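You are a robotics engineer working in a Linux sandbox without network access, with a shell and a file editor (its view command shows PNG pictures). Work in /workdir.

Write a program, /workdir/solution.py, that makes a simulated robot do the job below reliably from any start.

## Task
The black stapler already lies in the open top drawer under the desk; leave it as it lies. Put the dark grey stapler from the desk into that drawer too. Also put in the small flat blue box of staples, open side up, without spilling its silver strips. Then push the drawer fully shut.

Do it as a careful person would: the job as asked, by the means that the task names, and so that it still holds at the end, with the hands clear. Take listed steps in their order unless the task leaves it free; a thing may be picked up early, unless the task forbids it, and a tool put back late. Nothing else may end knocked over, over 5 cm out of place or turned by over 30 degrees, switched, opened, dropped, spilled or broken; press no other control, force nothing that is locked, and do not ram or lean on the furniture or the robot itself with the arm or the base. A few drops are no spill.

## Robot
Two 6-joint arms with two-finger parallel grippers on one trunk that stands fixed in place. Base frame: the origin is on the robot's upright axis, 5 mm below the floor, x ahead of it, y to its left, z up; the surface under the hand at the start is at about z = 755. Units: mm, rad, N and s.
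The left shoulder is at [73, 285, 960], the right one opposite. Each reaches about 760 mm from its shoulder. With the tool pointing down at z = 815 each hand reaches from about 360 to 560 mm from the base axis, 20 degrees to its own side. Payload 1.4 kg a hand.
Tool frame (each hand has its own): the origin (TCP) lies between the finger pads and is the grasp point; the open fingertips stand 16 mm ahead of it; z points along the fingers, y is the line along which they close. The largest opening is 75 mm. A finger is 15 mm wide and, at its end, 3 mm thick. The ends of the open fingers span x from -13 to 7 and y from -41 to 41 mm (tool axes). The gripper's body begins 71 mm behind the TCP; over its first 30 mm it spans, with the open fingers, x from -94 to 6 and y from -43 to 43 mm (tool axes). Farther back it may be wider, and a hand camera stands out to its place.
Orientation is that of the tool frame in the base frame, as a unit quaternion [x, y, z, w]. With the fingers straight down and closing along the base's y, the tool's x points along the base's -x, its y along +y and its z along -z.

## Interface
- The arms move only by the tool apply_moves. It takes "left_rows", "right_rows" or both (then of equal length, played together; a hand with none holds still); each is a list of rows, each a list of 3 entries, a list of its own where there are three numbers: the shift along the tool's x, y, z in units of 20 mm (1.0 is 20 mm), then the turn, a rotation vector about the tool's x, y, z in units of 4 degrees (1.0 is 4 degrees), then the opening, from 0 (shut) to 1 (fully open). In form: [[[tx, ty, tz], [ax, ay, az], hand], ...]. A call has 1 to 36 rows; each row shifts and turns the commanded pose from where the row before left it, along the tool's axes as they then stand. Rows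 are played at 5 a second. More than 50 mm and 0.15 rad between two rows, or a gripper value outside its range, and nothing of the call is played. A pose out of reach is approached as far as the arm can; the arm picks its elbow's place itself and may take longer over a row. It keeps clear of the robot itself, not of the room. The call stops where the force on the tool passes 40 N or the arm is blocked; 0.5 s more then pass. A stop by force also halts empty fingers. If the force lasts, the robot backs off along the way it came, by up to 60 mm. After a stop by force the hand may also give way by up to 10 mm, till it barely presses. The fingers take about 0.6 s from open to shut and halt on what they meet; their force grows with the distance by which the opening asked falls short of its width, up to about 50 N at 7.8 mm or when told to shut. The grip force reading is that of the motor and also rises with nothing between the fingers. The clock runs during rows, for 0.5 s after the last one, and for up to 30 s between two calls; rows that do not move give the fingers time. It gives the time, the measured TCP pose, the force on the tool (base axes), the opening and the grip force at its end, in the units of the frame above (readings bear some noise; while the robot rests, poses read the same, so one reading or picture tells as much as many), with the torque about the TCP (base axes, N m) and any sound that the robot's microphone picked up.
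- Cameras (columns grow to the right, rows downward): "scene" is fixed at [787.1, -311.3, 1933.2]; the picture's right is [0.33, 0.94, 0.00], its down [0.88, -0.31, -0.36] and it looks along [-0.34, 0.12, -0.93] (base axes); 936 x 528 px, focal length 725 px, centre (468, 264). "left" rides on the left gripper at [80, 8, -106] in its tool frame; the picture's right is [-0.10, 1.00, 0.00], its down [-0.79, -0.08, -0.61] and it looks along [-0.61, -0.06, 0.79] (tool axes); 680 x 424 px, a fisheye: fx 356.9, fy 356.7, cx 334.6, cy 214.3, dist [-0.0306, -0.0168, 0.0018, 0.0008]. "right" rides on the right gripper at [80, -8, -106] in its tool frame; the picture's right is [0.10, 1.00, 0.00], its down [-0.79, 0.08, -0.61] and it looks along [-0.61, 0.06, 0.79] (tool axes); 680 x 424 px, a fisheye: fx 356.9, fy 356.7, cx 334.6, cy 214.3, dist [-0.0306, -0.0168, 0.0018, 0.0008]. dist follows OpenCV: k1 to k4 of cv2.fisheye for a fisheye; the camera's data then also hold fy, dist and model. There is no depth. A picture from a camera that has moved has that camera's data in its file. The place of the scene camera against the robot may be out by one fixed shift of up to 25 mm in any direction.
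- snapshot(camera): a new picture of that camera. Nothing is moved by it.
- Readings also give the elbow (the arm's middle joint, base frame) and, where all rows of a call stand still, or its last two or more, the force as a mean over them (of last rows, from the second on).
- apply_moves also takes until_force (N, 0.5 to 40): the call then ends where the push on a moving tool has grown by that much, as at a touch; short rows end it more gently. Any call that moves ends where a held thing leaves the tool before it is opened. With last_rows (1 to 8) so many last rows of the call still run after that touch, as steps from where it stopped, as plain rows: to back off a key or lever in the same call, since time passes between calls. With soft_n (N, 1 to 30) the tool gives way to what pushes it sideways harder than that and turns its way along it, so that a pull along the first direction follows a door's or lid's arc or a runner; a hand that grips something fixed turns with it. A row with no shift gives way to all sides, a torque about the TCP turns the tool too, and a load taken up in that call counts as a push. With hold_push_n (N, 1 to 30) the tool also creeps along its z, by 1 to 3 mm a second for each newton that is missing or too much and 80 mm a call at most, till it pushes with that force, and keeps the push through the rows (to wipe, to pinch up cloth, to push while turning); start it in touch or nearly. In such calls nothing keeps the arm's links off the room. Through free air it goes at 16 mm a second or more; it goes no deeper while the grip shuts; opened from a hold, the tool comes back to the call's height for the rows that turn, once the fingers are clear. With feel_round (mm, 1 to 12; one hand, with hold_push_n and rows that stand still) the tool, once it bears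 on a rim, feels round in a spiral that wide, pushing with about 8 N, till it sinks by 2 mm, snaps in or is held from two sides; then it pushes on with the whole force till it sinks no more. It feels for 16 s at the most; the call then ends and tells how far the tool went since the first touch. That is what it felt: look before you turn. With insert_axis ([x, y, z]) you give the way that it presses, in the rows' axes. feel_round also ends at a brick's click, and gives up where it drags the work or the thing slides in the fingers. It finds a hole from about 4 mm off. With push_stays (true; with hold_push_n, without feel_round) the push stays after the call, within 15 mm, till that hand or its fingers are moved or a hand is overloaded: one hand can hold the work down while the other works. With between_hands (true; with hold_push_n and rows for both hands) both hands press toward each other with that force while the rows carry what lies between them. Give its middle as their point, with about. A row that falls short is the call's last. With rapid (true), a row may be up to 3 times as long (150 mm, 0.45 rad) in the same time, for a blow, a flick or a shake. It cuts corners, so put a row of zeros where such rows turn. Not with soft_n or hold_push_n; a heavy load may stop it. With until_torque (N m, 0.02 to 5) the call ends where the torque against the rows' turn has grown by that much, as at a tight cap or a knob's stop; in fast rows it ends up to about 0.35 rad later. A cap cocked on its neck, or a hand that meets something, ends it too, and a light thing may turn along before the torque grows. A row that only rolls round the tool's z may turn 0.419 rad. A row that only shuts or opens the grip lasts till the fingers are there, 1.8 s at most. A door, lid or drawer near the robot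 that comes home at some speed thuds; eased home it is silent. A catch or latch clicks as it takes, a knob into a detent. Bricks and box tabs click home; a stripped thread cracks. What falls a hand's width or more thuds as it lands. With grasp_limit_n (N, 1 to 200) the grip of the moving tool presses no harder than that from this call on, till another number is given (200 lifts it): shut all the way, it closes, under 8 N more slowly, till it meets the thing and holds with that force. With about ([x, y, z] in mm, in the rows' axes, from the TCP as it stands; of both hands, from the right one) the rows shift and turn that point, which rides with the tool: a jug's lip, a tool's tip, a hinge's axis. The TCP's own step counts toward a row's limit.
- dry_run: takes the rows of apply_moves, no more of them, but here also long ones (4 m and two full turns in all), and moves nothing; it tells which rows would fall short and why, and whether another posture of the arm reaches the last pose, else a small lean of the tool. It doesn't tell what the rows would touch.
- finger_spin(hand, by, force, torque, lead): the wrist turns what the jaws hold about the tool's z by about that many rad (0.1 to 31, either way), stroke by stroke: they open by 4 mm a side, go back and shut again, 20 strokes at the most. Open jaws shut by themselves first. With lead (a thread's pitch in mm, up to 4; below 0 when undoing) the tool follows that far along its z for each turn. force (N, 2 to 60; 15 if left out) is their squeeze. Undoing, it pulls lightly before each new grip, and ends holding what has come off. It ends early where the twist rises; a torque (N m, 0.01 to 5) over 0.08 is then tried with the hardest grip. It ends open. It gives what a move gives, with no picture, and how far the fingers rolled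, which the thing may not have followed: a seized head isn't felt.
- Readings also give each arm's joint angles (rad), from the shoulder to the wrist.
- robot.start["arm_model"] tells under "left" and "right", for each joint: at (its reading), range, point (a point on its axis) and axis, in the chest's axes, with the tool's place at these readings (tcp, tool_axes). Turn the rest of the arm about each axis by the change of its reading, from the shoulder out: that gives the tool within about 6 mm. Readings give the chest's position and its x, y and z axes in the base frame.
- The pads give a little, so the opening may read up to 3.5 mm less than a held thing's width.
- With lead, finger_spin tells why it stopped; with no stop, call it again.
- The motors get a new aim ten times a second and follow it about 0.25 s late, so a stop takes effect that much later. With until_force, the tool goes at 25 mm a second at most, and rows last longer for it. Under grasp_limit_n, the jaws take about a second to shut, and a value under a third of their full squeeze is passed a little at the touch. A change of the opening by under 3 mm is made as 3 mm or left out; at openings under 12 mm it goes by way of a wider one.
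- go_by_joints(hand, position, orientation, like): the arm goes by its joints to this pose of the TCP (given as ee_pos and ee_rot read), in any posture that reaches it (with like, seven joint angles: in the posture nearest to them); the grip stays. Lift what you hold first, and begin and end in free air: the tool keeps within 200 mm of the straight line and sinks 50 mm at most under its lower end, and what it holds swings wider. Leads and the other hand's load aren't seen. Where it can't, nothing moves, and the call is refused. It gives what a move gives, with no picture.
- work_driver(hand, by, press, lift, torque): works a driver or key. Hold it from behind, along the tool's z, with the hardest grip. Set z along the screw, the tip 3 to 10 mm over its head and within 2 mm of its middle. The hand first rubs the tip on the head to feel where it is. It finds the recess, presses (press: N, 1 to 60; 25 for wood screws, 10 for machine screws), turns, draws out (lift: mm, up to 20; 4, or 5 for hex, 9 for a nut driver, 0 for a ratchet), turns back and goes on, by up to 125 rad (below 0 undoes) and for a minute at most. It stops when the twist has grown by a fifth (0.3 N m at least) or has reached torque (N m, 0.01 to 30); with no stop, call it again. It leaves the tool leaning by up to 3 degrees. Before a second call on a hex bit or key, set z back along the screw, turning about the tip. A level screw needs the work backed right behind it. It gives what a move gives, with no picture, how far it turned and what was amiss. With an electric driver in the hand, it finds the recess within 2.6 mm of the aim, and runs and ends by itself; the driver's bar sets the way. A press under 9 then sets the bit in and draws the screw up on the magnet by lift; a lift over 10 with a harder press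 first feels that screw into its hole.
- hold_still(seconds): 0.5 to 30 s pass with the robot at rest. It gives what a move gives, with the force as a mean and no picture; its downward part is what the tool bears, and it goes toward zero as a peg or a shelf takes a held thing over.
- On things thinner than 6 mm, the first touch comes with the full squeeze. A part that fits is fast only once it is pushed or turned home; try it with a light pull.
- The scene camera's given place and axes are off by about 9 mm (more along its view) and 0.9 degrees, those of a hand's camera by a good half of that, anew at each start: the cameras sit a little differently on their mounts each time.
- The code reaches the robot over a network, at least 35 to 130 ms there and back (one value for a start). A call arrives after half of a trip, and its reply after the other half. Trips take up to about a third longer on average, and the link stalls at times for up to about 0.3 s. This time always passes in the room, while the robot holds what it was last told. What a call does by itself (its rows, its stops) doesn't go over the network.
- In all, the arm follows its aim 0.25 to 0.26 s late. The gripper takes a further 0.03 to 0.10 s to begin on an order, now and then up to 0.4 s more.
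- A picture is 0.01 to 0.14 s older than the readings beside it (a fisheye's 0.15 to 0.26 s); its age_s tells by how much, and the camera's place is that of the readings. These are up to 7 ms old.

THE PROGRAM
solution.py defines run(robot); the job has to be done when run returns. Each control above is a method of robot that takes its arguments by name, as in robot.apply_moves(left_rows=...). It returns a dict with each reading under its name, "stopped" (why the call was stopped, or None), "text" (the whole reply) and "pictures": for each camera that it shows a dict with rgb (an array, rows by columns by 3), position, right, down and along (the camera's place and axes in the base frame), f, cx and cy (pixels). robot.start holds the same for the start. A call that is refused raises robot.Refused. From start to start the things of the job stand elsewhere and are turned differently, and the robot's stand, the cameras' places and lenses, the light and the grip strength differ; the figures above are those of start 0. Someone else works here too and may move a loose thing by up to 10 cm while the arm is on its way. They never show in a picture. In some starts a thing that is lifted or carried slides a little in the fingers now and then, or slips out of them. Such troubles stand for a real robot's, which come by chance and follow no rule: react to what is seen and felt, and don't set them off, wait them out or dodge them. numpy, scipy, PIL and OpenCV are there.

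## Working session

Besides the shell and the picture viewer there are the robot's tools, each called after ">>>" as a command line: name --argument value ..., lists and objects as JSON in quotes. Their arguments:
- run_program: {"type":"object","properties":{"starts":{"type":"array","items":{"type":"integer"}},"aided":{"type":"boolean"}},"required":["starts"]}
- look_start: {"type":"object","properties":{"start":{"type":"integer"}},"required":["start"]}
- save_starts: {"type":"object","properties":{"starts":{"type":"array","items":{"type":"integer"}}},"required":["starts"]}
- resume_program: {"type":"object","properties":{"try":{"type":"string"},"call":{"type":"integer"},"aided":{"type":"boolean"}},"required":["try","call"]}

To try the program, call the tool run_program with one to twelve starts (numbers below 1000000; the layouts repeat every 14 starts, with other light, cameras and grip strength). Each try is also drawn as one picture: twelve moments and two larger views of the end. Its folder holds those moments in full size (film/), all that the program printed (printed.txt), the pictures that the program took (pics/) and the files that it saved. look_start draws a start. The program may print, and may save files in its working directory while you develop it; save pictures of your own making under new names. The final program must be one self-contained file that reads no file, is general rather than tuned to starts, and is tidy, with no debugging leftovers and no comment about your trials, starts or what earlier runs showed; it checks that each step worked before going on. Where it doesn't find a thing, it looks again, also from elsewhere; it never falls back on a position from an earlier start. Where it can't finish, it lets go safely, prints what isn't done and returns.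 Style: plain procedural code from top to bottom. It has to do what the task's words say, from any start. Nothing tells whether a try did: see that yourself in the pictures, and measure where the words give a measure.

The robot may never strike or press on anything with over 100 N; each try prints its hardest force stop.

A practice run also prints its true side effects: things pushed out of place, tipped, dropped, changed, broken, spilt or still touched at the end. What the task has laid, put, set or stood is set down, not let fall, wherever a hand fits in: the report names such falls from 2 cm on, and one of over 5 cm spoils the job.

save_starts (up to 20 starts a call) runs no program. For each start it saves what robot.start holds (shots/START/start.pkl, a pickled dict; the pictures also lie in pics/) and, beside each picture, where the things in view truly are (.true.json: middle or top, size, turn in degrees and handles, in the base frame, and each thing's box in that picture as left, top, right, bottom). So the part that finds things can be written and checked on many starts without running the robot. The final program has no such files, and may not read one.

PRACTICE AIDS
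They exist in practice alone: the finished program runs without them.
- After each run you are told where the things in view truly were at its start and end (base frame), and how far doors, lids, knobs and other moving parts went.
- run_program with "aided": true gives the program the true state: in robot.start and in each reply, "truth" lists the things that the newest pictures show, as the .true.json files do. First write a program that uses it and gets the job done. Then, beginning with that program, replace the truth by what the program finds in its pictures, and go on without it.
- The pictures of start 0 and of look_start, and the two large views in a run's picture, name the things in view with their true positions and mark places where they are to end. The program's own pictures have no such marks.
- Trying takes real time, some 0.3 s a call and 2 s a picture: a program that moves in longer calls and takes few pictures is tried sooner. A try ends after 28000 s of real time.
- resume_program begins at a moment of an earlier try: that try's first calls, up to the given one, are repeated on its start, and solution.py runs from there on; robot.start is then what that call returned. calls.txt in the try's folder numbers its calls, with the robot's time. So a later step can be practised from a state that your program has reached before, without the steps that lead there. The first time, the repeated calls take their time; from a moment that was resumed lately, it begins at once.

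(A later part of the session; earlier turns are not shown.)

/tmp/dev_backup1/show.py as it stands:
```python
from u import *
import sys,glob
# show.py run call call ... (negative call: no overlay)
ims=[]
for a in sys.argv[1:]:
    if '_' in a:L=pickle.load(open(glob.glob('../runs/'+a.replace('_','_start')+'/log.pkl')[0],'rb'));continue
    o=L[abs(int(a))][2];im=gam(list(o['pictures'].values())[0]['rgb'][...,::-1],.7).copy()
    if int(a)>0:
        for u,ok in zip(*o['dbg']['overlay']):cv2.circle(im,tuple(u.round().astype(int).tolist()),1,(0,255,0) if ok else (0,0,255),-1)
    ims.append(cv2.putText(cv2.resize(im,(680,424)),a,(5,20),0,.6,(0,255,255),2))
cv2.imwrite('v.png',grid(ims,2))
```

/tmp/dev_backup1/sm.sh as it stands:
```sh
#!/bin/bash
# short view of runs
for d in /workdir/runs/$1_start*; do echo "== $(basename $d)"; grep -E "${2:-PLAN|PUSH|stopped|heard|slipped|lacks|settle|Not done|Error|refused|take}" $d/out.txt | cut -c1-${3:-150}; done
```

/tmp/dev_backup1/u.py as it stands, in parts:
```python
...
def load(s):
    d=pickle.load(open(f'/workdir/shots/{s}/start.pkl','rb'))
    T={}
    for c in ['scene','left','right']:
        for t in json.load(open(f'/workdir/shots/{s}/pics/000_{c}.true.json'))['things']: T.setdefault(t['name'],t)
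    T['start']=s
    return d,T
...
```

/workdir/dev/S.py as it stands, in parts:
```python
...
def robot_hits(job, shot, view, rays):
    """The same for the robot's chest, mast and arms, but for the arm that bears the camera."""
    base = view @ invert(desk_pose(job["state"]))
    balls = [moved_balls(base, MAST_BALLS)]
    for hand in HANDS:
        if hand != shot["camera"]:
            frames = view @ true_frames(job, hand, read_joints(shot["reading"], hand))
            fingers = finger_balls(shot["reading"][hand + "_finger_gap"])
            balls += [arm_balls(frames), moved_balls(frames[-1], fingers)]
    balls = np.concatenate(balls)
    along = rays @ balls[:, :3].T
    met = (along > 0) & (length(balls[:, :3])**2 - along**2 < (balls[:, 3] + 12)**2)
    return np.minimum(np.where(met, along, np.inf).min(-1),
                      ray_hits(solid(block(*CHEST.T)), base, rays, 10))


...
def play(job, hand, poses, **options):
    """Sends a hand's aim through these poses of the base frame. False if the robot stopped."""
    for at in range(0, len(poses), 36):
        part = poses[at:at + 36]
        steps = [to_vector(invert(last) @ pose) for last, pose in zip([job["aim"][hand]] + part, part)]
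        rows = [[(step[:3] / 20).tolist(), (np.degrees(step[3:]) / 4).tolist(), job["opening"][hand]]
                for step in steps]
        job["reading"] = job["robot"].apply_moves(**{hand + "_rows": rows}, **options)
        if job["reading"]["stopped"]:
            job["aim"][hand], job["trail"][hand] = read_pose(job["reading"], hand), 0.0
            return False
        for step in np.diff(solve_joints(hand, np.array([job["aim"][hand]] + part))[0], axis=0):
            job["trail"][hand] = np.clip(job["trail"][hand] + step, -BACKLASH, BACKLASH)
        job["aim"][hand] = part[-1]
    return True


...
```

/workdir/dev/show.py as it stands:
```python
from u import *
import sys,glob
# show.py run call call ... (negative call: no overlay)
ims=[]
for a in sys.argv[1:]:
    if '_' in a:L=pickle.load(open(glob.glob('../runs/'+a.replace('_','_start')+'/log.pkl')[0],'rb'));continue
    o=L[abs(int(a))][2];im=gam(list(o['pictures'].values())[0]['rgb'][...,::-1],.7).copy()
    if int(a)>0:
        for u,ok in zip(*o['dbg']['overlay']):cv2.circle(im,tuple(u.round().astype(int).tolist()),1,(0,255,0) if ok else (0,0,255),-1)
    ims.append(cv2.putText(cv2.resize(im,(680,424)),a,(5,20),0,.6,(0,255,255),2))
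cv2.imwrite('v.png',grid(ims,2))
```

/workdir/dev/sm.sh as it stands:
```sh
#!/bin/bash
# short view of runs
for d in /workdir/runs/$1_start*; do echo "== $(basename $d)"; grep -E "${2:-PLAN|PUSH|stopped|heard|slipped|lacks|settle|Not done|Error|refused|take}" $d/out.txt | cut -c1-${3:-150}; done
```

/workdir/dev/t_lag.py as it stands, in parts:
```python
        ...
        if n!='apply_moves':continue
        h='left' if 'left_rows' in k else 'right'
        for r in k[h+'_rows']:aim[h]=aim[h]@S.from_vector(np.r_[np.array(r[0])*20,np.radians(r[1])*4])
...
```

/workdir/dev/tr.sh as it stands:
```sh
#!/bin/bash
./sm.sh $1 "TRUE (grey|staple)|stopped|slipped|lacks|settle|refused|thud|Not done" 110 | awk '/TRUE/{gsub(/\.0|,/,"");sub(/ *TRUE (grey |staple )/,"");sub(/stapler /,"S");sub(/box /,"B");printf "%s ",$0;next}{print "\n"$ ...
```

>>> run_program --starts '[100,101,102,103,104,105,106,107,108,109,110,111]' --aided true

```text
start 100: the program ran to its end; ended at 147 s after 85 calls; force stops 0; side effects: none; picture: runs/011_start100/film.png
truly, at the start (base frame, mm): grey stapler middle [297.0, -283.0, 770.0], turned 39.0 degrees; top desk drawer top [489.0, -17.0, 474.0], turned -176.0 degrees; staple box middle [418.0, -288.0, 761.0], turned -176.0 degrees; top drawer middle [489.0, -3.0, 500.0], slid to 341.0 (shut 0.0, open 350.0); grey stapler lever middle [292.0, -277.0, 797.0], turned to -0.0 degrees (shut 0.0, open 10.0); grey stapler tray middle [290.0, -274.0, 780.0], slid to 0.2 (shut 0.0, open 82.0); staple strip middle [392.0, -291.0, 761.0], turned -173.0 degrees; staple strip middle [418.0, -289.0, 761.0], turned -176.0 degrees; staple strip middle [444.0, -286.0, 761.0], turned -179.0 degrees; drawer key middle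 [325.0, 156.0, 583.0], turned to 0.0 degrees (shut 0.0, open 90.0)
truly, at the end (base frame, mm): top drawer middle [510.0, -343.0, 500.0], slid to -0.0 (shut 0.0, open 350.0); desk lamp middle [141.0, -831.0, 981.0], turned -86.0 degrees
truly, parts that move: top drawer slides from 0 (shut) to 350 (open) mm: 341 at the start, -0 to 341 on the way, -0 at the end; grey stapler lever turns from 0 (shut) to 10 (open) degrees: -0 at the start, -0 to -0 on the way, -0 at the end; grey stapler tray slides from 0 (shut) to 82 (open) mm: 0.2 at the start, 0 to 0.2 on the way, 0 at the end; drawer key turns from 0 (shut) to 90 (open) degrees: 0 at the start, 0 to 0 on the way, 0 at the end; black stapler lever turns from 0 (shut) to 12 (open) degrees: -0 at the start, -0 to -0 on the way, -0 at the end; black stapler tray slides from 0 (shut) to 82 (open) mm: 0.2 at the start, 0.2 to 0.2 on the way, 0.2 at the end; black stapler magazine turns from 0 (shut) to 8 (open) degrees: 0 at the start, 0 to 0 on the way, 0 at the end; middle drawer slides from 0 (shut) to 350 (open) mm: 0 at the start, 0 to 0 on the way, 0 at the end
Done: both things are in the drawer and it is shut. | cpu 28 s

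start 101: the program ran to its end; ended at 180 s after 99 calls; force stops 0; side effects: none; picture: runs/011_start101/film.png
truly, at the start (base frame, mm): grey stapler middle [286.0, -376.0, 759.0], turned -11.0 degrees; top desk drawer top [534.0, -81.0, 463.0], turned 179.0 degrees; staple box middle [440.0, -345.0, 750.0], turned 179.0 degrees; top drawer middle [535.0, -67.0, 490.0], slid to 341.0 (shut 0.0, open 350.0); grey stapler lever middle [288.0, -369.0, 787.0], turned to -0.0 degrees (shut 0.0, open 10.0); grey stapler tray middle [289.0, -365.0, 770.0], slid to 0.2 (shut 0.0, open 82.0); staple strip middle [414.0, -346.0, 750.0], turned -178.0 degrees; staple strip middle [440.0, -346.0, 750.0], turned 179.0 degrees; staple strip middle [466.0, -345.0, 750.0], turned 176.0 degrees; drawer key middle [385.0, 105.0, 572.0], turned to 0.0 degrees (shut 0.0, open 90.0)
truly, at the end (base frame, mm): top drawer middle [528.0, -408.0, 490.0], slid to -0.0 (shut 0.0, open 350.0); drawer key middle [377.0, -236.0, 572.0], turned to 0.0 degrees (shut 0.0, open 90.0)
truly, parts that move: top drawer slides from 0 (shut) to 350 (open) mm: 341 at the start, -0 to 341.5 on the way, -0 at the end; grey stapler lever turns from 0 (shut) to 10 (open) degrees: -0 at the start, -0 to -0 on the way, -0 at the end; grey stapler tray slides from 0 (shut) to 82 (open) mm: 0.2 at the start, 0.1 to 0.2 on the way, 0.1 at the end; drawer key turns from 0 (shut) to 90 (open) degrees: 0 at the start, 0 to 0 on the way, 0 at the end; black stapler lever turns from 0 (shut) to 12 (open) degrees: -0 at the start, -0 to -0 on the way, -0 at the end; black stapler tray slides from 0 (shut) to 82 (open) mm: 0.2 at the start, 0.2 to 0.2 on the way, 0.2 at the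 end; black stapler magazine turns from 0 (shut) to 8 (open) degrees: 0 at the start, 0 to 0 on the way, 0 at the end; middle drawer slides from 0 (shut) to 350 (open) mm: 0 at the start, 0 to 0 on the way, 0 at the end
Done: both things are in the drawer and it is shut. | cpu 33 s

start 102: the program ran to its end; ended at 202 s after 117 calls; force stops 1, the hardest at 43 N; side effects: none; picture: runs/011_start102/film.png
truly, at the start (base frame, mm): grey stapler middle [297.0, -256.0, 762.0], turned -8.0 degrees; top desk drawer top [502.0, 41.0, 466.0], turned -176.0 degrees; staple box middle [431.0, -230.0, 753.0], turned -176.0 degrees; top drawer middle [503.0, 55.0, 493.0], slid to 341.0 (shut 0.0, open 350.0); grey stapler lever middle [298.0, -248.0, 790.0], turned to -0.0 degrees (shut 0.0, open 10.0); grey stapler tray middle [299.0, -244.0, 773.0], slid to 0.2 (shut 0.0, open 82.0); staple strip middle [405.0, -233.0, 753.0], turned -173.0 degrees; staple strip middle [431.0, -231.0, 753.0], turned -176.0 degrees; staple strip middle [457.0, -228.0, 753.0], turned -179.0 degrees; drawer key middle [339.0, 214.0, 575.0], turned to 0.0 degrees (shut 0.0, open 90.0)
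truly, at the end (base frame, mm): top drawer middle [524.0, -285.0, 493.0], slid to -0.0 (shut 0.0, open 350.0); desk lamp middle [155.0, -773.0, 974.0], turned -86.0 degrees; desk lamp switch middle [229.0, -815.0, 768.0], slid to -0.0 (shut 0.0, open 2.0); desk lamp plug middle [361.0, -875.0, 916.0], turned -176.0 degrees; white box lid middle [584.0, -761.0, 930.0], turned -176.0 degrees; desk lamp cord middle [355.0, -839.0, 790.0]
truly, parts that move: top drawer slides from 0 (shut) to 350 (open) mm: 341 at the start, -0 to 341 on the way, -0 at the end; grey stapler lever turns from 0 (shut) to 10 (open) degrees: -0 at the start, -0 to 9.5 on the way, -0 at the end; grey stapler tray slides from 0 (shut) to 82 (open) mm: 0.2 at the start, 0 to 0.2 on the way, 0 at the end; drawer key turns from 0 (shut) to 90 (open) degrees: 0 at the start, 0 to 0 on the way, 0 at the end; grey stapler release button slides from 0 (shut) to 3 (open) mm: -0 at the start, -0 to -0 on the way, -0 at the end; black stapler lever turns from 0 (shut) to 12 (open) degrees: -0 at the start, -0 to -0 on the way, -0 at the end; black stapler tray slides from 0 (shut) to 82 (open) mm: 0.2 at the start, 0.2 to 0.2 on the way, 0.2 at the end; black stapler release button slides from 0 (shut) to 3 (open) mm: -0 at the start, -0 to -0 on the way, -0 at the end
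Done: both things are in the drawer and it is shut. | cpu 38 s

start 103: the program ran to its end; ended at 203 s after 120 calls; force stops 0; side effects: none; picture: runs/011_start103/film.png
truly, at the start (base frame, mm): grey stapler middle [268.0, -322.0, 772.0], turned 172.0 degrees; top desk drawer top [512.0, 55.0, 476.0], turned -179.0 degrees; staple box middle [428.0, -212.0, 763.0], turned -179.0 degrees; top drawer middle [513.0, 69.0, 502.0], slid to 341.0 (shut 0.0, open 350.0); grey stapler release button middle [278.0, -253.0, 771.0], slid to -0.0 (shut 0.0, open 3.0); staple strip middle [402.0, -215.0, 763.0], turned -176.0 degrees; grey stapler lever middle [267.0, -330.0, 800.0], turned to -0.0 degrees (shut 0.0, open 10.0); staple strip middle [428.0, -213.0, 763.0], turned -179.0 degrees; staple strip middle [454.0, -212.0, 763.0], turned 178.0 degrees; drawer key middle [356.0, 235.0, 585.0], turned to 0.0 degrees (shut 0.0, open 90.0)
truly, at the end (base frame, mm): top drawer middle [518.0, -272.0, 502.0], slid to -0.0 (shut 0.0, open 350.0); desk lamp middle [127.0, -742.0, 984.0], turned -89.0 degrees; desk lamp switch middle [200.0, -788.0, 778.0], slid to -0.0 (shut 0.0, open 2.0); white box lid middle [557.0, -750.0, 940.0], turned -179.0 degrees; desk lamp plug middle [328.0, -854.0, 926.0], turned -179.0 degrees; desk lamp cord middle [325.0, -818.0, 799.0]; white storage box middle [557.0, -750.0, 856.0], turned -179.0 degrees
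truly, parts that move: top drawer slides from 0 (shut) to 350 (open) mm: 341 at the start, -0 to 341 on the way, -0 at the end; grey stapler release button slides from 0 (shut) to 3 (open) mm: -0 at the start, -0 to -0 on the way, -0 at the end; grey stapler lever turns from 0 (shut) to 10 (open) degrees: -0 at the start, -0 to -0 on the way, -0 at the end; drawer key turns from 0 (shut) to 90 (open) degrees: 0 at the start, 0 to 0 on the way, 0 at the end; grey stapler tray slides from 0 (shut) to 82 (open) mm: 0.2 at the start, 0 to 0.2 on the way, 0 at the end; black stapler lever turns from 0 (shut) to 12 (open) degrees: -0 at the start, -0 to -0 on the way, -0 at the end; middle drawer slides from 0 (shut) to 350 (open) mm: 0 at the start, 0 to 0 on the way, 0 at the end; lock bar slides from 0 (shut) to 6 (open) mm: -0 at the start, -0 to -0 on the way, -0 at the end
Done: both things are in the drawer and it is shut. | cpu 41 s

start 104: the program ran to its end; ended at 198 s after 116 calls; force stops 0; side effects: none; picture: runs/011_start104/film.png
truly, at the start (base frame, mm): grey stapler middle [298.0, -267.0, 772.0], turned -171.0 degrees; top desk drawer top [534.0, 45.0, 476.0], turned -176.0 degrees; staple box middle [467.0, -227.0, 763.0], turned -176.0 degrees; top drawer middle [534.0, 59.0, 503.0], slid to 341.0 (shut 0.0, open 350.0); grey stapler lever middle [300.0, -275.0, 800.0], turned to -0.0 degrees (shut 0.0, open 10.0); grey stapler release button middle [288.0, -198.0, 772.0], slid to -0.0 (shut 0.0, open 3.0); staple strip middle [441.0, -231.0, 763.0], turned -173.0 degrees; staple strip middle [467.0, -228.0, 763.0], turned -176.0 degrees; staple strip middle [493.0, -225.0, 763.0], turned -179.0 degrees; drawer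 key middle [367.0, 215.0, 586.0], turned to 0.0 degrees (shut 0.0, open 90.0)
truly, at the end (base frame, mm): top drawer middle [560.0, -281.0, 503.0], slid to -0.0 (shut 0.0, open 350.0); desk lamp middle [199.0, -775.0, 984.0], turned -86.0 degrees; desk lamp switch middle [275.0, -816.0, 778.0], slid to -0.0 (shut 0.0, open 2.0); invoice top sheet middle [-79.0, -556.0, 757.0], its own corners [[-20.0, -442.0, 757.0], [-166.0, -461.0, 757.0], [-139.0, -669.0, 757.0], [8.0, -650.0, 757.0]], 100% lying open; invoice bottom sheet middle [-84.0, -553.0, 757.0], its own corners [[-27.0, -438.0, 757.0], [-173.0, -461.0, 757.0], [-140.0, -668.0, 757.0], [6.0, -645.0, 757.0]], 100% lying open
truly, parts that move: top drawer slides from 0 (shut) to 350 (open) mm: 341 at the start, -0 to 341 on the way, -0 at the end; grey stapler lever turns from 0 (shut) to 10 (open) degrees: -0 at the start, -0 to -0 on the way, -0 at the end; grey stapler release button slides from 0 (shut) to 3 (open) mm: -0 at the start, -0 to -0 on the way, -0 at the end; drawer key turns from 0 (shut) to 90 (open) degrees: 0 at the start, 0 to 0 on the way, 0 at the end; grey stapler tray slides from 0 (shut) to 82 (open) mm: 0.2 at the start, 0.2 to 0.2 on the way, 0.2 at the end; black stapler lever turns from 0 (shut) to 12 (open) degrees: -0 at the start, -0 to -0 on the way, -0 at the end; black stapler tray slides from 0 (shut) to 82 (open) mm: 0.2 at the start, 0.2 to 0.2 on the way, 0.2 at the end; black stapler release button slides from 0 (shut) to 3 (open) mm: -0 at the start, -0 to -0 on the way, -0 at the end
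Done: both things are in the drawer and it is shut. | cpu 34 s

start 105: the program ran to its end; ended at 169 s after 94 calls; force stops 0; side effects: none; picture: runs/011_start105/film.png
truly, at the start (base frame, mm): grey stapler middle [242.0, -441.0, 762.0], turned 54.0 degrees; top desk drawer top [454.0, -93.0, 466.0], turned 174.0 degrees; staple box middle [339.0, -348.0, 753.0], turned 174.0 degrees; top drawer middle [457.0, -80.0, 493.0], slid to 341.0 (shut 0.0, open 350.0); grey stapler lever middle [236.0, -436.0, 790.0], turned to -0.0 degrees (shut 0.0, open 10.0); grey stapler magazine middle [245.0, -443.0, 778.0], turned to 0.0 degrees (shut 0.0, open 6.0); grey stapler tray middle [233.0, -434.0, 773.0], slid to 0.2 (shut 0.0, open 82.0); staple strip middle [313.0, -348.0, 753.0], turned 177.0 degrees; staple strip middle [339.0, -349.0, 753.0], turned 174.0 degrees; staple strip middle [364.0, -351.0, 753.0], turned 171.0 degrees; drawer key middle [321.0, 104.0, 576.0], turned to 0.0 degrees (shut 0.0, open 90.0); white box lid middle [401.0, -898.0, 930.0], turned 174.0 degrees
truly, at the end (base frame, mm): top drawer middle [421.0, -419.0, 493.0], slid to -0.0 (shut 0.0, open 350.0); drawer key middle [285.0, -235.0, 576.0], turned to 0.0 degrees (shut 0.0, open 90.0)
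truly, parts that move: top drawer slides from 0 (shut) to 350 (open) mm: 341 at the start, -0 to 341.5 on the way, -0 at the end; grey stapler lever turns from 0 (shut) to 10 (open) degrees: -0 at the start, -0 to -0 on the way, -0 at the end; grey stapler magazine turns from 0 (shut) to 6 (open) degrees: 0 at the start, 0 to 0 on the way, 0 at the end; grey stapler tray slides from 0 (shut) to 82 (open) mm: 0.2 at the start, 0 to 0.2 on the way, 0 at the end; drawer key turns from 0 (shut) to 90 (open) degrees: 0 at the start, 0 to 0 on the way, 0 at the end; black stapler lever turns from 0 (shut) to 12 (open) degrees: -0 at the start, -0 to -0 on the way, -0 at the end; middle drawer slides from 0 (shut) to 350 (open) mm: 0 at the start, 0 to 0 on the way, 0 at the end; lock bar slides from 0 (shut) to 6 (open) mm: -0 at the start, -0 to -0 on the way, -0 at the end
Done: both things are in the drawer and it is shut. | cpu 30 s

start 106: the program ran to its end; ended at 210 s after 114 calls; force stops 0; side effects: none; picture: runs/011_start106/film.png
truly, at the start (base frame, mm): grey stapler middle [286.0, -449.0, 765.0], turned 47.0 degrees; top desk drawer top [520.0, -52.0, 469.0], turned -179.0 degrees; staple box middle [434.0, -319.0, 756.0], turned -179.0 degrees; top drawer middle [521.0, -38.0, 496.0], slid to 341.0 (shut 0.0, open 350.0); staple strip middle [408.0, -321.0, 756.0], turned -176.0 degrees; staple strip middle [434.0, -320.0, 756.0], turned -179.0 degrees; staple strip middle [460.0, -318.0, 756.0], turned 178.0 degrees; grey stapler lever middle [280.0, -444.0, 793.0], turned to -0.0 degrees (shut 0.0, open 10.0); grey stapler magazine middle [288.0, -451.0, 781.0], turned to 0.0 degrees (shut 0.0, open 6.0); grey stapler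 tray middle [277.0, -441.0, 776.0], slid to 0.2 (shut 0.0, open 82.0); drawer key middle [365.0, 129.0, 578.0], turned to 0.0 degrees (shut 0.0, open 90.0)
truly, at the end (base frame, mm): top drawer middle [524.0, -379.0, 496.0], slid to -0.0 (shut 0.0, open 350.0); desk lamp middle [130.0, -847.0, 977.0], turned -89.0 degrees
truly, parts that move: top drawer slides from 0 (shut) to 350 (open) mm: 341 at the start, -0 to 341 on the way, -0 at the end; grey stapler lever turns from 0 (shut) to 10 (open) degrees: -0 at the start, -0 to -0 on the way, -0 at the end; grey stapler magazine turns from 0 (shut) to 6 (open) degrees: 0 at the start, 0 to 0 on the way, 0 at the end; grey stapler tray slides from 0 (shut) to 82 (open) mm: 0.2 at the start, 0 to 0.2 on the way, 0 at the end; drawer key turns from 0 (shut) to 90 (open) degrees: 0 at the start, 0 to 0 on the way, 0 at the end; black stapler lever turns from 0 (shut) to 12 (open) degrees: -0 at the start, -0 to -0 on the way, -0 at the end; middle drawer slides from 0 (shut) to 350 (open) mm: 0 at the start, 0 to 0 on the way, 0 at the end; lock bar slides from 0 (shut) to 6 (open) mm: -0 at the start, -0 to -0 on the way, -0 at the end
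Done: both things are in the drawer and it is shut. | cpu 46 s

start 107: the program ran to its end; ended at 173 s after 96 calls; force stops 0; side effects: none; picture: runs/011_start107/film.png
truly, at the start (base frame, mm): grey stapler middle [301.0, -486.0, 766.0], turned -21.0 degrees; top desk drawer top [528.0, -105.0, 470.0], turned 175.0 degrees; staple box middle [415.0, -361.0, 757.0], turned 175.0 degrees; top drawer middle [530.0, -91.0, 497.0], slid to 341.0 (shut 0.0, open 350.0); staple strip middle [389.0, -361.0, 757.0], turned 178.0 degrees; grey stapler lever middle [304.0, -479.0, 794.0], turned to -0.0 degrees (shut 0.0, open 10.0); staple strip middle [415.0, -362.0, 757.0], turned 175.0 degrees; grey stapler tray middle [305.0, -476.0, 777.0], slid to 0.2 (shut 0.0, open 82.0); grey stapler magazine middle [300.0, -489.0, 782.0], turned to 0.0 degrees (shut 0.0, open 6.0); staple strip middle [441.0, -364.0, 757.0], turned 172.0 degrees; drawer key middle [392.0, 91.0, 580.0], turned to 0.0 degrees (shut 0.0, open 90.0)
truly, at the end (base frame, mm): top drawer middle [498.0, -431.0, 497.0], slid to -0.0 (shut 0.0, open 350.0); drawer key middle [361.0, -248.0, 580.0], turned to 0.0 degrees (shut 0.0, open 90.0)
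truly, parts that move: top drawer slides from 0 (shut) to 350 (open) mm: 341 at the start, -0 to 341 on the way, -0 at the end; grey stapler lever turns from 0 (shut) to 10 (open) degrees: -0 at the start, -0 to -0 on the way, -0 at the end; grey stapler tray slides from 0 (shut) to 82 (open) mm: 0.2 at the start, 0 to 0.2 on the way, 0 at the end; grey stapler magazine turns from 0 (shut) to 6 (open) degrees: 0 at the start, 0 to 0 on the way, 0 at the end; drawer key turns from 0 (shut) to 90 (open) degrees: 0 at the start, 0 to 0 on the way, 0 at the end; black stapler lever turns from 0 (shut) to 12 (open) degrees: -0 at the start, -0 to -0 on the way, -0 at the end; middle drawer slides from 0 (shut) to 350 (open) mm: 0 at the start, 0 to 0 on the way, 0 at the end; lock bar slides from 0 (shut) to 6 (open) mm: -0 at the start, -0 to -0 on the way, -0 at the end
Done: both things are in the drawer and it is shut. | cpu 31 s

start 108: the program ran to its end; ended at 171 s after 94 calls; force stops 0; side effects: none; picture: runs/011_start108/film.png
truly, at the start (base frame, mm): grey stapler middle [297.0, -465.0, 766.0], turned 115.0 degrees; top desk drawer top [518.0, -81.0, 470.0], turned 177.0 degrees; staple box middle [415.0, -342.0, 757.0], turned 177.0 degrees; top drawer middle [520.0, -68.0, 496.0], slid to 341.0 (shut 0.0, open 350.0); grey stapler lever middle [290.0, -468.0, 794.0], turned to -0.0 degrees (shut 0.0, open 10.0); grey stapler magazine middle [300.0, -464.0, 781.0], turned to 0.0 degrees (shut 0.0, open 6.0); grey stapler release button middle [361.0, -436.0, 765.0], slid to -0.0 (shut 0.0, open 3.0); grey stapler tray middle [287.0, -470.0, 777.0], slid to 0.2 (shut 0.0, open 82.0); staple strip middle [389.0, -342.0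, 757.0], turned 180.0 degrees; staple strip middle [415.0, -343.0, 757.0], turned 177.0 degrees; staple strip middle [441.0, -343.0, 757.0], turned 174.0 degrees; drawer key middle [376.0, 110.0, 579.0], turned to 0.0 degrees (shut 0.0, open 90.0)
truly, at the end (base frame, mm): top drawer middle [500.0, -408.0, 496.0], slid to -0.0 (shut 0.0, open 350.0); drawer key middle [356.0, -231.0, 579.0], turned to 0.0 degrees (shut 0.0, open 90.0)
truly, parts that move: top drawer slides from 0 (shut) to 350 (open) mm: 341 at the start, -0 to 341 on the way, -0 at the end; grey stapler lever turns from 0 (shut) to 10 (open) degrees: -0 at the start, -0 to -0 on the way, -0 at the end; grey stapler magazine turns from 0 (shut) to 6 (open) degrees: 0 at the start, 0 to 0 on the way, 0 at the end; grey stapler release button slides from 0 (shut) to 3 (open) mm: -0 at the start, -0 to -0 on the way, -0 at the end; grey stapler tray slides from 0 (shut) to 82 (open) mm: 0.2 at the start, 0 to 0.2 on the way, 0 at the end; drawer key turns from 0 (shut) to 90 (open) degrees: 0 at the start, 0 to 0 on the way, 0 at the end; black stapler lever turns from 0 (shut) to 12 (open) degrees: -0 at the start, -0 to -0 on the way, -0 at the end; middle drawer slides from 0 (shut) to 350 (open) mm: 0 at the start, 0 to 0 on the way, 0 at the end
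Done: both things are in the drawer and it is shut. | cpu 27 s

start 109: the program ran to its end; ended at 153 s after 86 calls; force stops 0; side effects: none; picture: runs/011_start109/film.png
truly, at the start (base frame, mm): grey stapler middle [281.0, -301.0, 775.0], turned 140.0 degrees; top desk drawer top [524.0, -42.0, 479.0], turned -178.0 degrees; staple box middle [445.0, -310.0, 766.0], turned -178.0 degrees; top drawer middle [525.0, -28.0, 506.0], slid to 341.0 (shut 0.0, open 350.0); grey stapler lever middle [276.0, -307.0, 803.0], turned to -0.0 degrees (shut 0.0, open 10.0); grey stapler release button middle [326.0, -247.0, 774.0], slid to -0.0 (shut 0.0, open 3.0); staple strip middle [419.0, -313.0, 766.0], turned -175.0 degrees; staple strip middle [445.0, -311.0, 766.0], turned -178.0 degrees; staple strip middle [471.0, -309.0, 766.0], turned 179.0 degrees; drawer key middle [365.0, 136.0, 588.0], turned to 0.0 degrees (shut 0.0, open 90.0)
truly, at the end (base frame, mm): top drawer middle [537.0, -369.0, 506.0], slid to -0.0 (shut 0.0, open 350.0); desk lamp middle [154.0, -846.0, 987.0], turned -88.0 degrees; drawer key middle [377.0, -205.0, 588.0], turned to 0.0 degrees (shut 0.0, open 90.0)
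truly, parts that move: top drawer slides from 0 (shut) to 350 (open) mm: 341 at the start, -0 to 341 on the way, -0 at the end; grey stapler lever turns from 0 (shut) to 10 (open) degrees: -0 at the start, -0 to -0 on the way, -0 at the end; grey stapler release button slides from 0 (shut) to 3 (open) mm: -0 at the start, -0 to -0 on the way, -0 at the end; drawer key turns from 0 (shut) to 90 (open) degrees: 0 at the start, 0 to 0 on the way, 0 at the end; grey stapler tray slides from 0 (shut) to 82 (open) mm: 0.2 at the start, 0.1 to 0.2 on the way, 0.1 at the end; black stapler lever turns from 0 (shut) to 12 (open) degrees: -0 at the start, -0 to -0 on the way, -0 at the end; middle drawer slides from 0 (shut) to 350 (open) mm: 0 at the start, 0 to 0 on the way, 0 at the end; lock bar slides from 0 (shut) to 6 (open) mm: -0 at the start, -0 to -0 on the way, -0 at the end
Done: both things are in the drawer and it is shut. | cpu 30 s

start 110: the program ran to its end; ended at 158 s after 94 calls; force stops 0; side effects: none; picture: runs/011_start110/film.png
truly, at the start (base frame, mm): grey stapler middle [379.0, -275.0, 774.0], turned -141.0 degrees; top desk drawer top [380.0, 137.0, 478.0], turned -141.0 degrees; staple box middle [481.0, -125.0, 765.0], turned -141.0 degrees; top drawer middle [372.0, 148.0, 505.0], slid to 341.0 (shut 0.0, open 350.0); grey stapler release button middle [335.0, -221.0, 773.0], slid to -0.0 (shut 0.0, open 3.0); grey stapler lever middle [384.0, -281.0, 802.0], turned to -0.0 degrees (shut 0.0, open 10.0); staple strip middle [462.0, -143.0, 765.0], turned -138.0 degrees; staple strip middle [482.0, -126.0, 765.0], turned -141.0 degrees; staple strip middle [501.0, -108.0, 765.0], turned -144.0 degrees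; drawer key middle [146.0, 180.0, 587.0], turned to 0.0 degrees (shut 0.0, open 90.0)
truly, at the end (base frame, mm): top drawer middle [589.0, -116.0, 505.0], slid to -0.0 (shut 0.0, open 350.0); invoice top sheet middle [221.0, -707.0, 758.0], its own corners [[205.0, -579.0, 758.0], [96.0, -679.0, 758.0], [238.0, -834.0, 758.0], [347.0, -735.0, 758.0]], 100% lying open; invoice bottom sheet middle [216.0, -707.0, 758.0], its own corners [[197.0, -580.0, 758.0], [90.0, -683.0, 758.0], [236.0, -834.0, 758.0], [343.0, -731.0, 758.0]], 100% lying open; desk lamp middle [575.0, -727.0, 986.0], turned -51.0 degrees
truly, parts that move: top drawer slides from 0 (shut) to 350 (open) mm: 341 at the start, -0 to 341 on the way, -0 at the end; grey stapler release button slides from 0 (shut) to 3 (open) mm: -0 at the start, -0 to -0 on the way, -0 at the end; grey stapler lever turns from 0 (shut) to 10 (open) degrees: -0 at the start, -0 to -0 on the way, -0 at the end; drawer key turns from 0 (shut) to 90 (open) degrees: 0 at the start, 0 to 0 on the way, 0 at the end; lock bar slides from 0 (shut) to 6 (open) mm: -0 at the start, -0 to -0 on the way, -0 at the end; black stapler lever turns from 0 (shut) to 12 (open) degrees: -0 at the start, -0 to -0 on the way, -0 at the end; black stapler tray slides from 0 (shut) to 82 (open) mm: 0.2 at the start, 0.2 to 0.2 on the way, 0.2 at the end; black stapler magazine turns from 0 (shut) to 8 (open) degrees: 0 at the start, 0 to 0 on the way, 0 at the end
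Done: both things are in the drawer and it is shut. | cpu 27 s

start 111: the program ran to its end; ended at 147 s after 84 calls; force stops 0; side effects: none; picture: runs/011_start111/film.png
truly, at the start (base frame, mm): grey stapler middle [228.0, -417.0, 764.0], turned 156.0 degrees; top desk drawer top [455.0, -47.0, 468.0], turned 177.0 degrees; staple box middle [352.0, -308.0, 755.0], turned 177.0 degrees; top drawer middle [456.0, -33.0, 495.0], slid to 341.0 (shut 0.0, open 350.0); staple strip middle [326.0, -308.0, 755.0], turned 180.0 degrees; staple strip middle [352.0, -309.0, 755.0], turned 177.0 degrees; grey stapler release button middle [257.0, -353.0, 764.0], slid to -0.0 (shut 0.0, open 3.0); staple strip middle [378.0, -309.0, 755.0], turned 174.0 degrees; grey stapler lever middle [225.0, -424.0, 792.0], turned to -0.0 degrees (shut 0.0, open 10.0); drawer key middle [312.0, 144.0, 577.0], turned to 0.0 degrees (shut 0.0, open 90.0)
truly, at the end (base frame, mm): top drawer middle [438.0, -373.0, 495.0], slid to -0.0 (shut 0.0, open 350.0); white box lid middle [443.0, -853.0, 932.0], turned 177.0 degrees; drawer key middle [293.0, -197.0, 577.0], turned to 0.0 degrees (shut 0.0, open 90.0)
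truly, parts that move: top drawer slides from 0 (shut) to 350 (open) mm: 341 at the start, -0 to 341 on the way, -0 at the end; grey stapler release button slides from 0 (shut) to 3 (open) mm: -0 at the start, -0 to -0 on the way, -0 at the end; grey stapler lever turns from 0 (shut) to 10 (open) degrees: -0 at the start, -0 to -0 on the way, -0 at the end; drawer key turns from 0 (shut) to 90 (open) degrees: 0 at the start, 0 to 0 on the way, 0 at the end; black stapler lever turns from 0 (shut) to 12 (open) degrees: -0 at the start, -0 to -0 on the way, -0 at the end; middle drawer slides from 0 (shut) to 350 (open) mm: 0 at the start, 0 to 0 on the way, 0 at the end; bottom drawer slides from 0 (shut) to 350 (open) mm: 0 at the start, 0 to 0 on the way, 0 at the end; black stapler tray slides from 0 (shut) to 82 (open) mm: 0.2 at the start, 0.2 to 0.2 on the way, 0.2 at the end
Done: both things are in the drawer and it is shut. | cpu 26 s
```

```bash
cd /workdir/dev && ./tr.sh 011 | sed -E 's/[SB]\[-?[0-9]+ -?[0-9]+ (7|8|9)[0-9] -?[0-9]+ [0-3]\] //g' | cut -c1-330; grep -v steer ../runs/011_start102/out.txt | sed -n 1,48p | cut -c1-170
```

```text
== 011_start100
S[-211 -252 297 125 0] B[-91 -265 288 180 0] B[-89 -267 287 -180 0] S[-45 -64 147 179 0] B[-90 -269 288 180 0] S[-44 -59 17 180 0] B[-43 40 140 -106 1] B[-49 42 7 -107 0] S[-46 -402 17 180 0] B[-52 -303 8 -107 0] 
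== 011_start101
S[-236 -296 292 80 0] B[-83 -262 283 -180 0] S[-55 -76 150 180 1] S[-67 -78 14 -180 0] S[-67 -78 14 180 0] B[-53 16 144 -90 1] B[-71 17 6 -90 0] S[-64 -356 16 180 0] B[-68 -260 7 -90 0] 
== 011_start102
S[-217 -286 294 79 0] B[-82 -267 285 -179 0] S[-202 -204 299 -0 1] 
  [call 28] heard thud
  [call 33 stopped] stopped in row 2 (right hand): the force on the tool passed its limit at 43 N (the reading
S[-10 67 137 45 1] S[-8 73 13 44 0] B[-73 -62 129 -180 2] B[-73 -60 79 -180 4] B[-71 -60 4 -179 0] S[-6 -270 14 44 0] B[-72 -407 5 -179 0] 
== 011_start103
S[-243 -372 296 -99 0] B[-82 -265 287 -180 0] S[-55 -79 144 -179 1] B[-86 -269 287 180 0] S[-55 -75 142 180 0] S[-52 -72 16 -179 0] B[-200 -222 324 179 1] B[-199 -220 287 179 0] B[-47 29 135 75 1] B[-58 32 7 75 0] S[-51 -414 16 -179 0] B[-59 -314 7 75 0] 
== 011_start104
S[-264 -285 296 -86 0] B[-92 -259 287 179 0] S[-237 -195 340 179 1] S[-239 -193 294 179 0] S[-12 74 145 -137 1] S[-9 80 14 -135 0] B[-75 -59 136 179 0] B[-76 -56 5 -179 0] S[-13 -261 15 -135 0] B[-80 -399 6 -179 0] 
== 011_start105
S[-168 -373 295 150 0] B[-81 -271 286 180 0] B[-85 -271 286 -180 0] S[-53 -68 147 -180 1] S[-56 -61 15 -180 0] S[-56 -59 15 180 0] B[-86 -270 286 180 0] B[-43 37 141 -91 1] B[-51 36 6 -90 0] S[-56 -341 15 180 0] B[-51 -245 6 -90 0] 
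== 011_start106
S[-241 -402 295 136 0] B[-91 -275 286 -180 0] B[-92 -273 286 180 0] B[-91 -273 285 -180 0] 
  [call 25 stopped] stopped in row 9 (right hand): the held thing left the tool; the commanded pose is now the
The stapler slipped out of the fingers.
S[-192 -344 295 142 0] S[-64 -77 143 179 0] S[-65 -76 15 179 0] B[-59 15 129 -91 5] B[-60 15 72 -91 5] B[-68 15 6 -92 0] S[-63 -352 15 179 0] B[-66 -263 6 -92 0] 
== 011_start107
S[-189 -404 296 75 0] B[-87 -268 287 -179 0] S[-49 -76 152 179 1] S[-55 -73 144 -180 1] S[-54 -72 15 -180 0] B[-54 25 139 -91 1] B[-60 27 6 -90 0] S[-53 -347 16 -180 0] B[-59 -250 7 -90 0] 
== 011_start108
S[-201 -395 295 -152 0] B[-91 -265 286 -180 0] S[-45 -75 142 179 1] B[-89 -264 284 180 0] S[-46 -68 13 180 0] B[-54 31 136 -91 1] B[-63 30 4 -91 0] S[-49 -342 14 180 0] B[-65 -245 5 -91 0] 
== 011_start109
S[-256 -250 300 -133 0] B[-93 -266 291 179 0] S[-60 -70 149 179 1] S[-60 -70 17 179 0] B[-53 17 135 -92 3] B[-67 19 7 -92 0] S[-61 -411 17 178 0] B[-69 -325 8 -92 0] 
== 011_start110
S[-262 -318 298 -91 0] B[-88 -268 289 179 0] S[-58 -74 145 -2 1] S[-55 -71 17 -1 0] B[-75 28 141 -180 0] B[-77 29 136 179 0] B[-73 29 8 -180 0] S[-57 -359 17 -1 0] B[-77 -259 8 -180 0] S[-57 -413 17 -1 0] B[-77 -318 8 -180 0] 
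== 011_start111
S[-206 -379 295 -111 0] B[-87 -264 286 180 0] S[-45 -71 150 -166 0] B[-86 -262 286 -180 0] S[-35 -73 15 -165 0] B[-37 37 140 -91 1] B[-40 38 5 -91 0] S[-33 -417 14 -166 0] B[-40 -307 5 -91 0] 
1 look right q 0.93 slid -0.4 []
     TRUE grey stapler [-217.0, -286.0, 294.0, 79.0, 0.0]
     TRUE staple box [-82.0, -267.0, 285.0, -179.0, 0.0]
2 look left q 0.90 slid -0.2 []
3 look scene q 0.89 slid -0.3 []
3  search stapler scene [([-222.0, -285.0, 280.0], '0.64 1.15'), ([-113.0, -301.0, 280.0], '0.37 0.79')]
4 look right q 0.95 slid -0.3 []
4  search stapler right [([-223.0, -284.0, 280.0], '1.00 0.66'), ([-222.0, -282.0, 280.0], '0.56 0.69')]
5 look scene q 0.89 slid -0.3 []
5  search box scene [([-87.0, -266.0, 280.0], '1.00 0.87'), ([-87.0, -266.0, 280.0], '1.00 0.84')]
6 look scene q 0.89 slid -0.3 []
6  search black stapler scene [([74.0, -16.0, -0.0], '0.65 1.93'), ([74.0, -18.0, -0.0], '0.59 1.94')]
6 PLAN stapler False ('left', 66, [24.0, -1.3, 20.0, 180.0, 30.0, 8.0], [-8.6, 68.1, 16.0, 45.0, 30.0, 0.0])
6 PLAN stapler True ('right', 50, [0.0, 0.0, 16.0, -0.0, 0.0, 0.0], [-204.0, -198.0, 296.0, -0.0, 0.0, 0.0])
7 travel left [-191.1, 409.0, 492.4, 25.8, 5.7, 0.0] err [2.6, 0.5, -0.6, -0.1, -0.3, -0.4] gap 75.0 F [-2.8, -2.9, -1.7]
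8 travel right [-222.6, -284.0, 404.0, 79.0, -0.0, -0.0] err [-0.6, -0.1, 0.9, 0.3, -0.0, -0.6] gap 65.9 F [1.6, 0.1, 0.5]
9 look right q 0.95 slid -0.5 [('stapler', [-1.3, 0.2, -0.0, 0.0, -0.0, -0.2], '1.00 1.20')]
11 look right q 0.93 slid -0.7 [('stapler', [-1.6, -0.2, 0.0, -0.0, -0.0, -0.3], '0.85 1.19')]
13 look right q 0.98 slid -0.8 [('stapler', [-2.5, 0.8, 0.0, 0.0, -0.0, -0.4], '0.69 1.24')]
13  search stapler right [([-223.0, -283.0, 280.0], '0.71 1.26'), ([-224.0, -286.0, 280.0], '0.69 1.25')]
20 touch_down right [-222.7, -283.2, 296.3, 78.5, 0.1, -0.1] err [1.1, 0.0, 1.0, 0.1, 0.3, -0.2] gap 65.9 F [0.2, 1.7, 4.4]
21 take right [-222.7, -283.2, 296.3, 78.5, 0.1, -0.1] err [0.9, 0.7, 1.1, 0.2, 0.1, -0.1] gap 40.2 F [0.7, 0.1, 2.3]
23 travel right [-204.0, -198.0, 341.0, 0.0, 0.0, 0.0] err [2.0, 2.7, 2.5, -0.4, -0.0, -0.1] gap 39.0 F [-2.9, -1.1, -1.3]
24 look right q 0.90 slid -0.8 [('stapler', [-3.6, 1.9, -4.3, -0.5, -3.8, -2.0], '0.35 0.94')]
     TRUE grey stapler [-202.0, -204.0, 299.0, -0.0, 1.0]
25 look right q 0.87 slid -0.8 [('stapler', [-3.7, 1.8, -4.2, -0.5, -3.9, -1.9], '0.33 0.93')]
  [call 27] heard click
  [call 28] heard thud
  [call 33 stopped] stopped in row 2 (right hand): the force on the tool passed its limit at 43 N (the readings are from after the stop); the commanded pose is now the me
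34 touch_down right [-204.0, -198.0, 296.0, -0.0, 0.0, 0.0] err [-2.9, 0.3, -17.1, 0.3, 0.3, 0.3] gap 39.2 F [3.8, 0.8, 0.1]
38 look right q 0.85 slid -0.2 [('stapler', [0.3, -1.6, 0.0, 0.0, -0.0, -1.4], '0.86 1.43')]
38 PLAN stapler False ('left', 21, [0.0, 0.0, 16.0, 180.0, -12.0, 0.0], [-13.6, 74.1, 16.0, -135.0, -12.0, 0.0])
39 travel right [-236.8, -469.4, 492.2, -31.9, 5.7, 0.0] err [2.6, -0.9, 6.7, -0.0, 0.2, 0.4] gap 66.2 F [-2.8, 3.1, -1.8]
41 travel left [-204.0, -198.0, 404.0, 180.0, -12.0, 0.0] err [2.0, -1.0, -0.8, -0.8, -0.1, -0.4] gap 65.9 F [-2.3, 5.2, 0.3]
42 look left q 0.85 slid -0.3 [('stapler', [2.2, -2.0, 0.0, 0.0, -0.0, -1.5], '1.00 1.55')]
44 look left q 0.82 slid -0.0 [('stapler', [2.6, -1.9, -0.0, 0.0, -0.0, -1.5], '0.98 1.45')]
46 look left q 0.82 slid -0.5 [('stapler', [2.9, -2.1, -0.1, 0.0, -0.0, -1.4], '1.00 1.41')]
52 touch_down left [-201.6, -198.6, 294.5, 178.7, -11.9, -0.3] err [-0.0, -0.5, -1.4, -0.1, 0.1, -0.1] gap 65.9 F [1.0, -4.7, 0.3]
53 take left [-201.6, -198.6, 294.5, 178.7, -11.9, -0.3] err [-0.0, -1.5, -1.5, 0.0, 0.2, -0.5] gap 40.0 F [0.0, -1.5, 0.8]
55 travel left [-13.6, 74.1, 143.8, -135.0, -12.0, 0.0] err [-3.8, 3.8, 3.7, 0.4, -0.8, 0.7] gap 39.8 F [-3.0, 1.3, 0.6]
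56 look left q 0.79 slid 1.4 [('stapler', [-6.8, -0.9, -1.2, -0.9, -9.4, -0.8], '0.19 0.91')]
     TRUE grey stapler [-10.0, 67.0, 137.0, 45.0, 1.0]
     TRUE black stapler [76.0, -18.0, 14.0, -90.0, 0.0]
57 look left q 0.83 slid 2.3 [('stapler', [2.9, 0.0, 0.8, 0.5, -6.5, -0.1], '0.27 0.91')]
59 look left q 0.61 slid 2.5 [('stapler', [-11.7, 0.1, -5.7, -0.0, -5.4, 0.8], '0.18 0.87')]
     TRUE grey stapler [-11.0, 72.0, 86.0, 45.0, 1.0]
64 touch_down left [-13.6, 74.1, 16.0, -135.0, -12.0, 0.0] err [-0.3, -1.0, -2.3, 0.4, 0.2, -0.1] gap 39.8 F [4.9, -3.8, -4.5]
68 look left q 0.87 slid 3.4 [('stapler', [1.8, -2.9, 0.0, -0.0, 0.0, -0.6], '0.22 1.62')]
```

```bash
cd /workdir/dev && cat > calls.py <<'E'
from u import *
import sys,glob
L=pickle.load(open(glob.glob('../runs/'+sys.argv[1].replace('_','_start')+'/log.pkl')[0],'rb'))
for i in range(int(sys.argv[2]),min(len(L),int(sys.argv[3])+1)):
    n,k,o=L[i]
    if n!='apply_moves':continue
    h='left' if 'left_rows' in k else 'right';r=k[h+'_rows']
    print(i,h[0],len(r),(np.sum([x[0] for x in r],0)*20).round(),'t',o['clock'],o[h+'_ee_pos'],'F',o[h+'_force'],'gap',o[h+'_finger_gap'],o[h+'_gripper_force'],o.get('heard',''),(o['stopped'] or '')[:50])
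E
python3 calls.py 011_102 20 37; python3 calls.py 011_106 22 26; grep -v steer ../runs/011_start106/out.txt | sed -n 1,60p | grep -E "PLAN|take|search|TRUE g" | cut -c1-150; python3 show.py 011_102 -24 -56 13 68
```

```text
20 r 1 [ 0.  0. -7.] t 36.9 [297.2, -257.7, 761.4] F [0.2, 1.7, 4.4] gap 65.9 0.2  
21 r 3 [ 0.  0. -0.] t 38.9 [297.8, -257.6, 761.7] F [0.7, 0.1, 2.3] gap 40.2 36.8  
22 r 6 [  0.  -4. -47.] t 40.6 [297.0, -259.0, 801.9] F [0.3, 0.1, 0.2] gap 39.0 31.4  
23 r 24 [-64.  53.  -4.] t 46.1 [310.3, -173.7, 806.4] F [-2.9, -1.1, -1.3] gap 39.0 36.8  
26 r 3 [ 2.  2. 20.] t 48.4 [313.8, -170.9, 797.1] F [-2.4, -2.3, 5.6] gap 39.0 37.0  
27 r 1 [3. 1. 8.] t 49.2 [314.2, -170.6, 792.5] F [2.5, -1.2, 8.0] gap 39.0 36.7 click 
28 r 4 [ 3. -0. 22.] t 50.5 [314.0, -170.6, 788.3] F [0.4, -3.4, 20.8] gap 39.0 36.5 thud 
29 r 3 [ 4. -0. 17.] t 51.7 [311.6, -171.5, 784.7] F [-0.6, -3.9, 31.6] gap 39.0 36.8  
30 r 2 [-0.  0.  5.] t 52.6 [310.7, -172.0, 783.9] F [-2.1, -4.0, 36.5] gap 39.0 36.8  
31 r 2 [-0.  0.  5.] t 53.6 [310.6, -171.7, 773.4] F [1.1, -3.2, 33.1] gap 39.4 38.2  
32 r 2 [-0.  0.  5.] t 54.6 [310.3, -171.9, 773.1] F [-1.3, -3.2, 34.6] gap 39.2 38.4  
33 r 2 [-0.  0.  5.] t 55.6 [314.2, -171.4, 780.4] F [0.5, -0.4, 4.6] gap 39.2 38.0  stopped in row 2 (right hand): the force on the to
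34 r 1 [ 0. -0. -7.] t 56.4 [314.2, -171.3, 780.9] F [3.8, 0.8, 0.1] gap 39.2 38.1  
35 r 2 [0. 0. 0.] t 57.5 [313.6, -171.6, 780.9] F [1.0, -0.9, 0.1] gap 66.2 0.0  
36 r 4 [  1.  -0. -20.] t 58.9 [309.7, -173.3, 795.8] F [-0.3, -0.4, -2.4] gap 66.2 0.1  
37 r 6 [  4.   1. -81.] t 60.7 [307.8, -172.1, 877.4] F [-0.2, -0.4, -2.7] gap 66.2 0.1  
22 r 1 [-0.  0. -7.] t 39.8 [267.8, -437.8, 766.2] F [0.9, 0.6, 2.7] gap 65.9 0.0  
23 r 3 [0. 0. 0.] t 41.8 [266.9, -438.6, 766.2] F [-0.5, 0.9, 3.1] gap 40.6 32.5  
24 r 6 [ -5.   6. -47.] t 43.7 [266.4, -435.9, 804.6] F [1.1, -2.5, -5.9] gap 40.6 32.5  
25 r 33 [-29. 373. 213.] t 47.1 [346.3, -353.9, 827.1] F [3.1, -2.1, -0.4] gap 7.0 0.0  stopped in row 9 (right hand): the held thing left
     TRUE grey stapler [-241.0, -402.0, 295.0, 136.0, 0.0]
3  search stapler scene [([-238.0, -395.0, 280.0], '1.00 0.36'), ([-115.0, -300.0, 280.0], '0.82 0.49')]
4  search stapler right [([-240.0, -398.0, 280.0], '0.54 0.43'), ([-248.0, -392.0, 280.0], '0.45 0.40')]
5  search stapler left [([-238.0, -396.0, 280.0], '0.78 0.71'), ([-265.0, -305.0, 280.0], '0.52 0.88')]
6  search box scene [([-88.0, -266.0, 280.0], '0.76 0.99'), ([-262.0, -387.0, 280.0], '0.72 0.49')]
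7  search box right [([-89.0, -266.0, 280.0], '1.00 1.00'), ([-89.0, -266.0, 280.0], '1.00 1.00')]
8  search black stapler scene [([74.0, -15.0, -0.0], '0.63 1.77'), ([74.0, -16.0, 0.0], '0.60 1.76')]
8 PLAN stapler False ('right', 17, [24.0, -0.0, 16.0, 180.0, 0.0, 0.0], [-70.6, -57.9, 16.0, -0.0, 0.0, 0.0])
23 take right [-257.6, -377.8, 295.8, -42.8, -0.1, 0.2] err [0.2, 1.4, 1.1, -0.4, 0.1, 0.3] gap 40.6 F [-0.5, 0.9, 3.1]
     TRUE grey stapler [-192.0, -344.0, 295.0, 142.0, 0.0]
26  search stapler scene [([-189.0, -339.0, 280.0], '0.92 0.45'), ([-191.0, -343.0, 280.0], '0.76 0.53')]
27  search stapler right [([-190.0, -340.0, 280.0], '1.00 1.17'), ([-157.0, -147.0, 280.0], '0.63 0.62')]
27 PLAN stapler False ('right', 15, [0.0, 0.0, 16.0, 180.0, 0.0, 0.0], [-57.6, -68.9, 16.0, -0.0, 0.0, 0.0])
41 take right [-190.3, -338.5, 295.3, -37.4, -0.1, 0.1] err [0.9, -0.7, 0.8, -0.1, 0.3, -0.0] gap 40.0 F [-2.0, 0.2, 0.8]
     TRUE grey stapler [-64.0, -77.0, 143.0, 179.0, 0.0]
     TRUE grey stapler [-62.0, -75.0, 89.0, 179.0, 0.0]
     TRUE grey stapler [-65.0, -76.0, 15.0, 179.0, 0.0]
58  search stapler right [([-63.0, -69.0, 0.0], '0.72 1.43'), ([-63.0, -69.0, 0.0], '0.72 1.43')]
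58 PLAN box False ('right', 3, [0.0, 0.0, 16.0, -0.0, 12.0, 0.0], [-57.6, 19.1, 16.0, 90.0, 12.0, 0.0])
```

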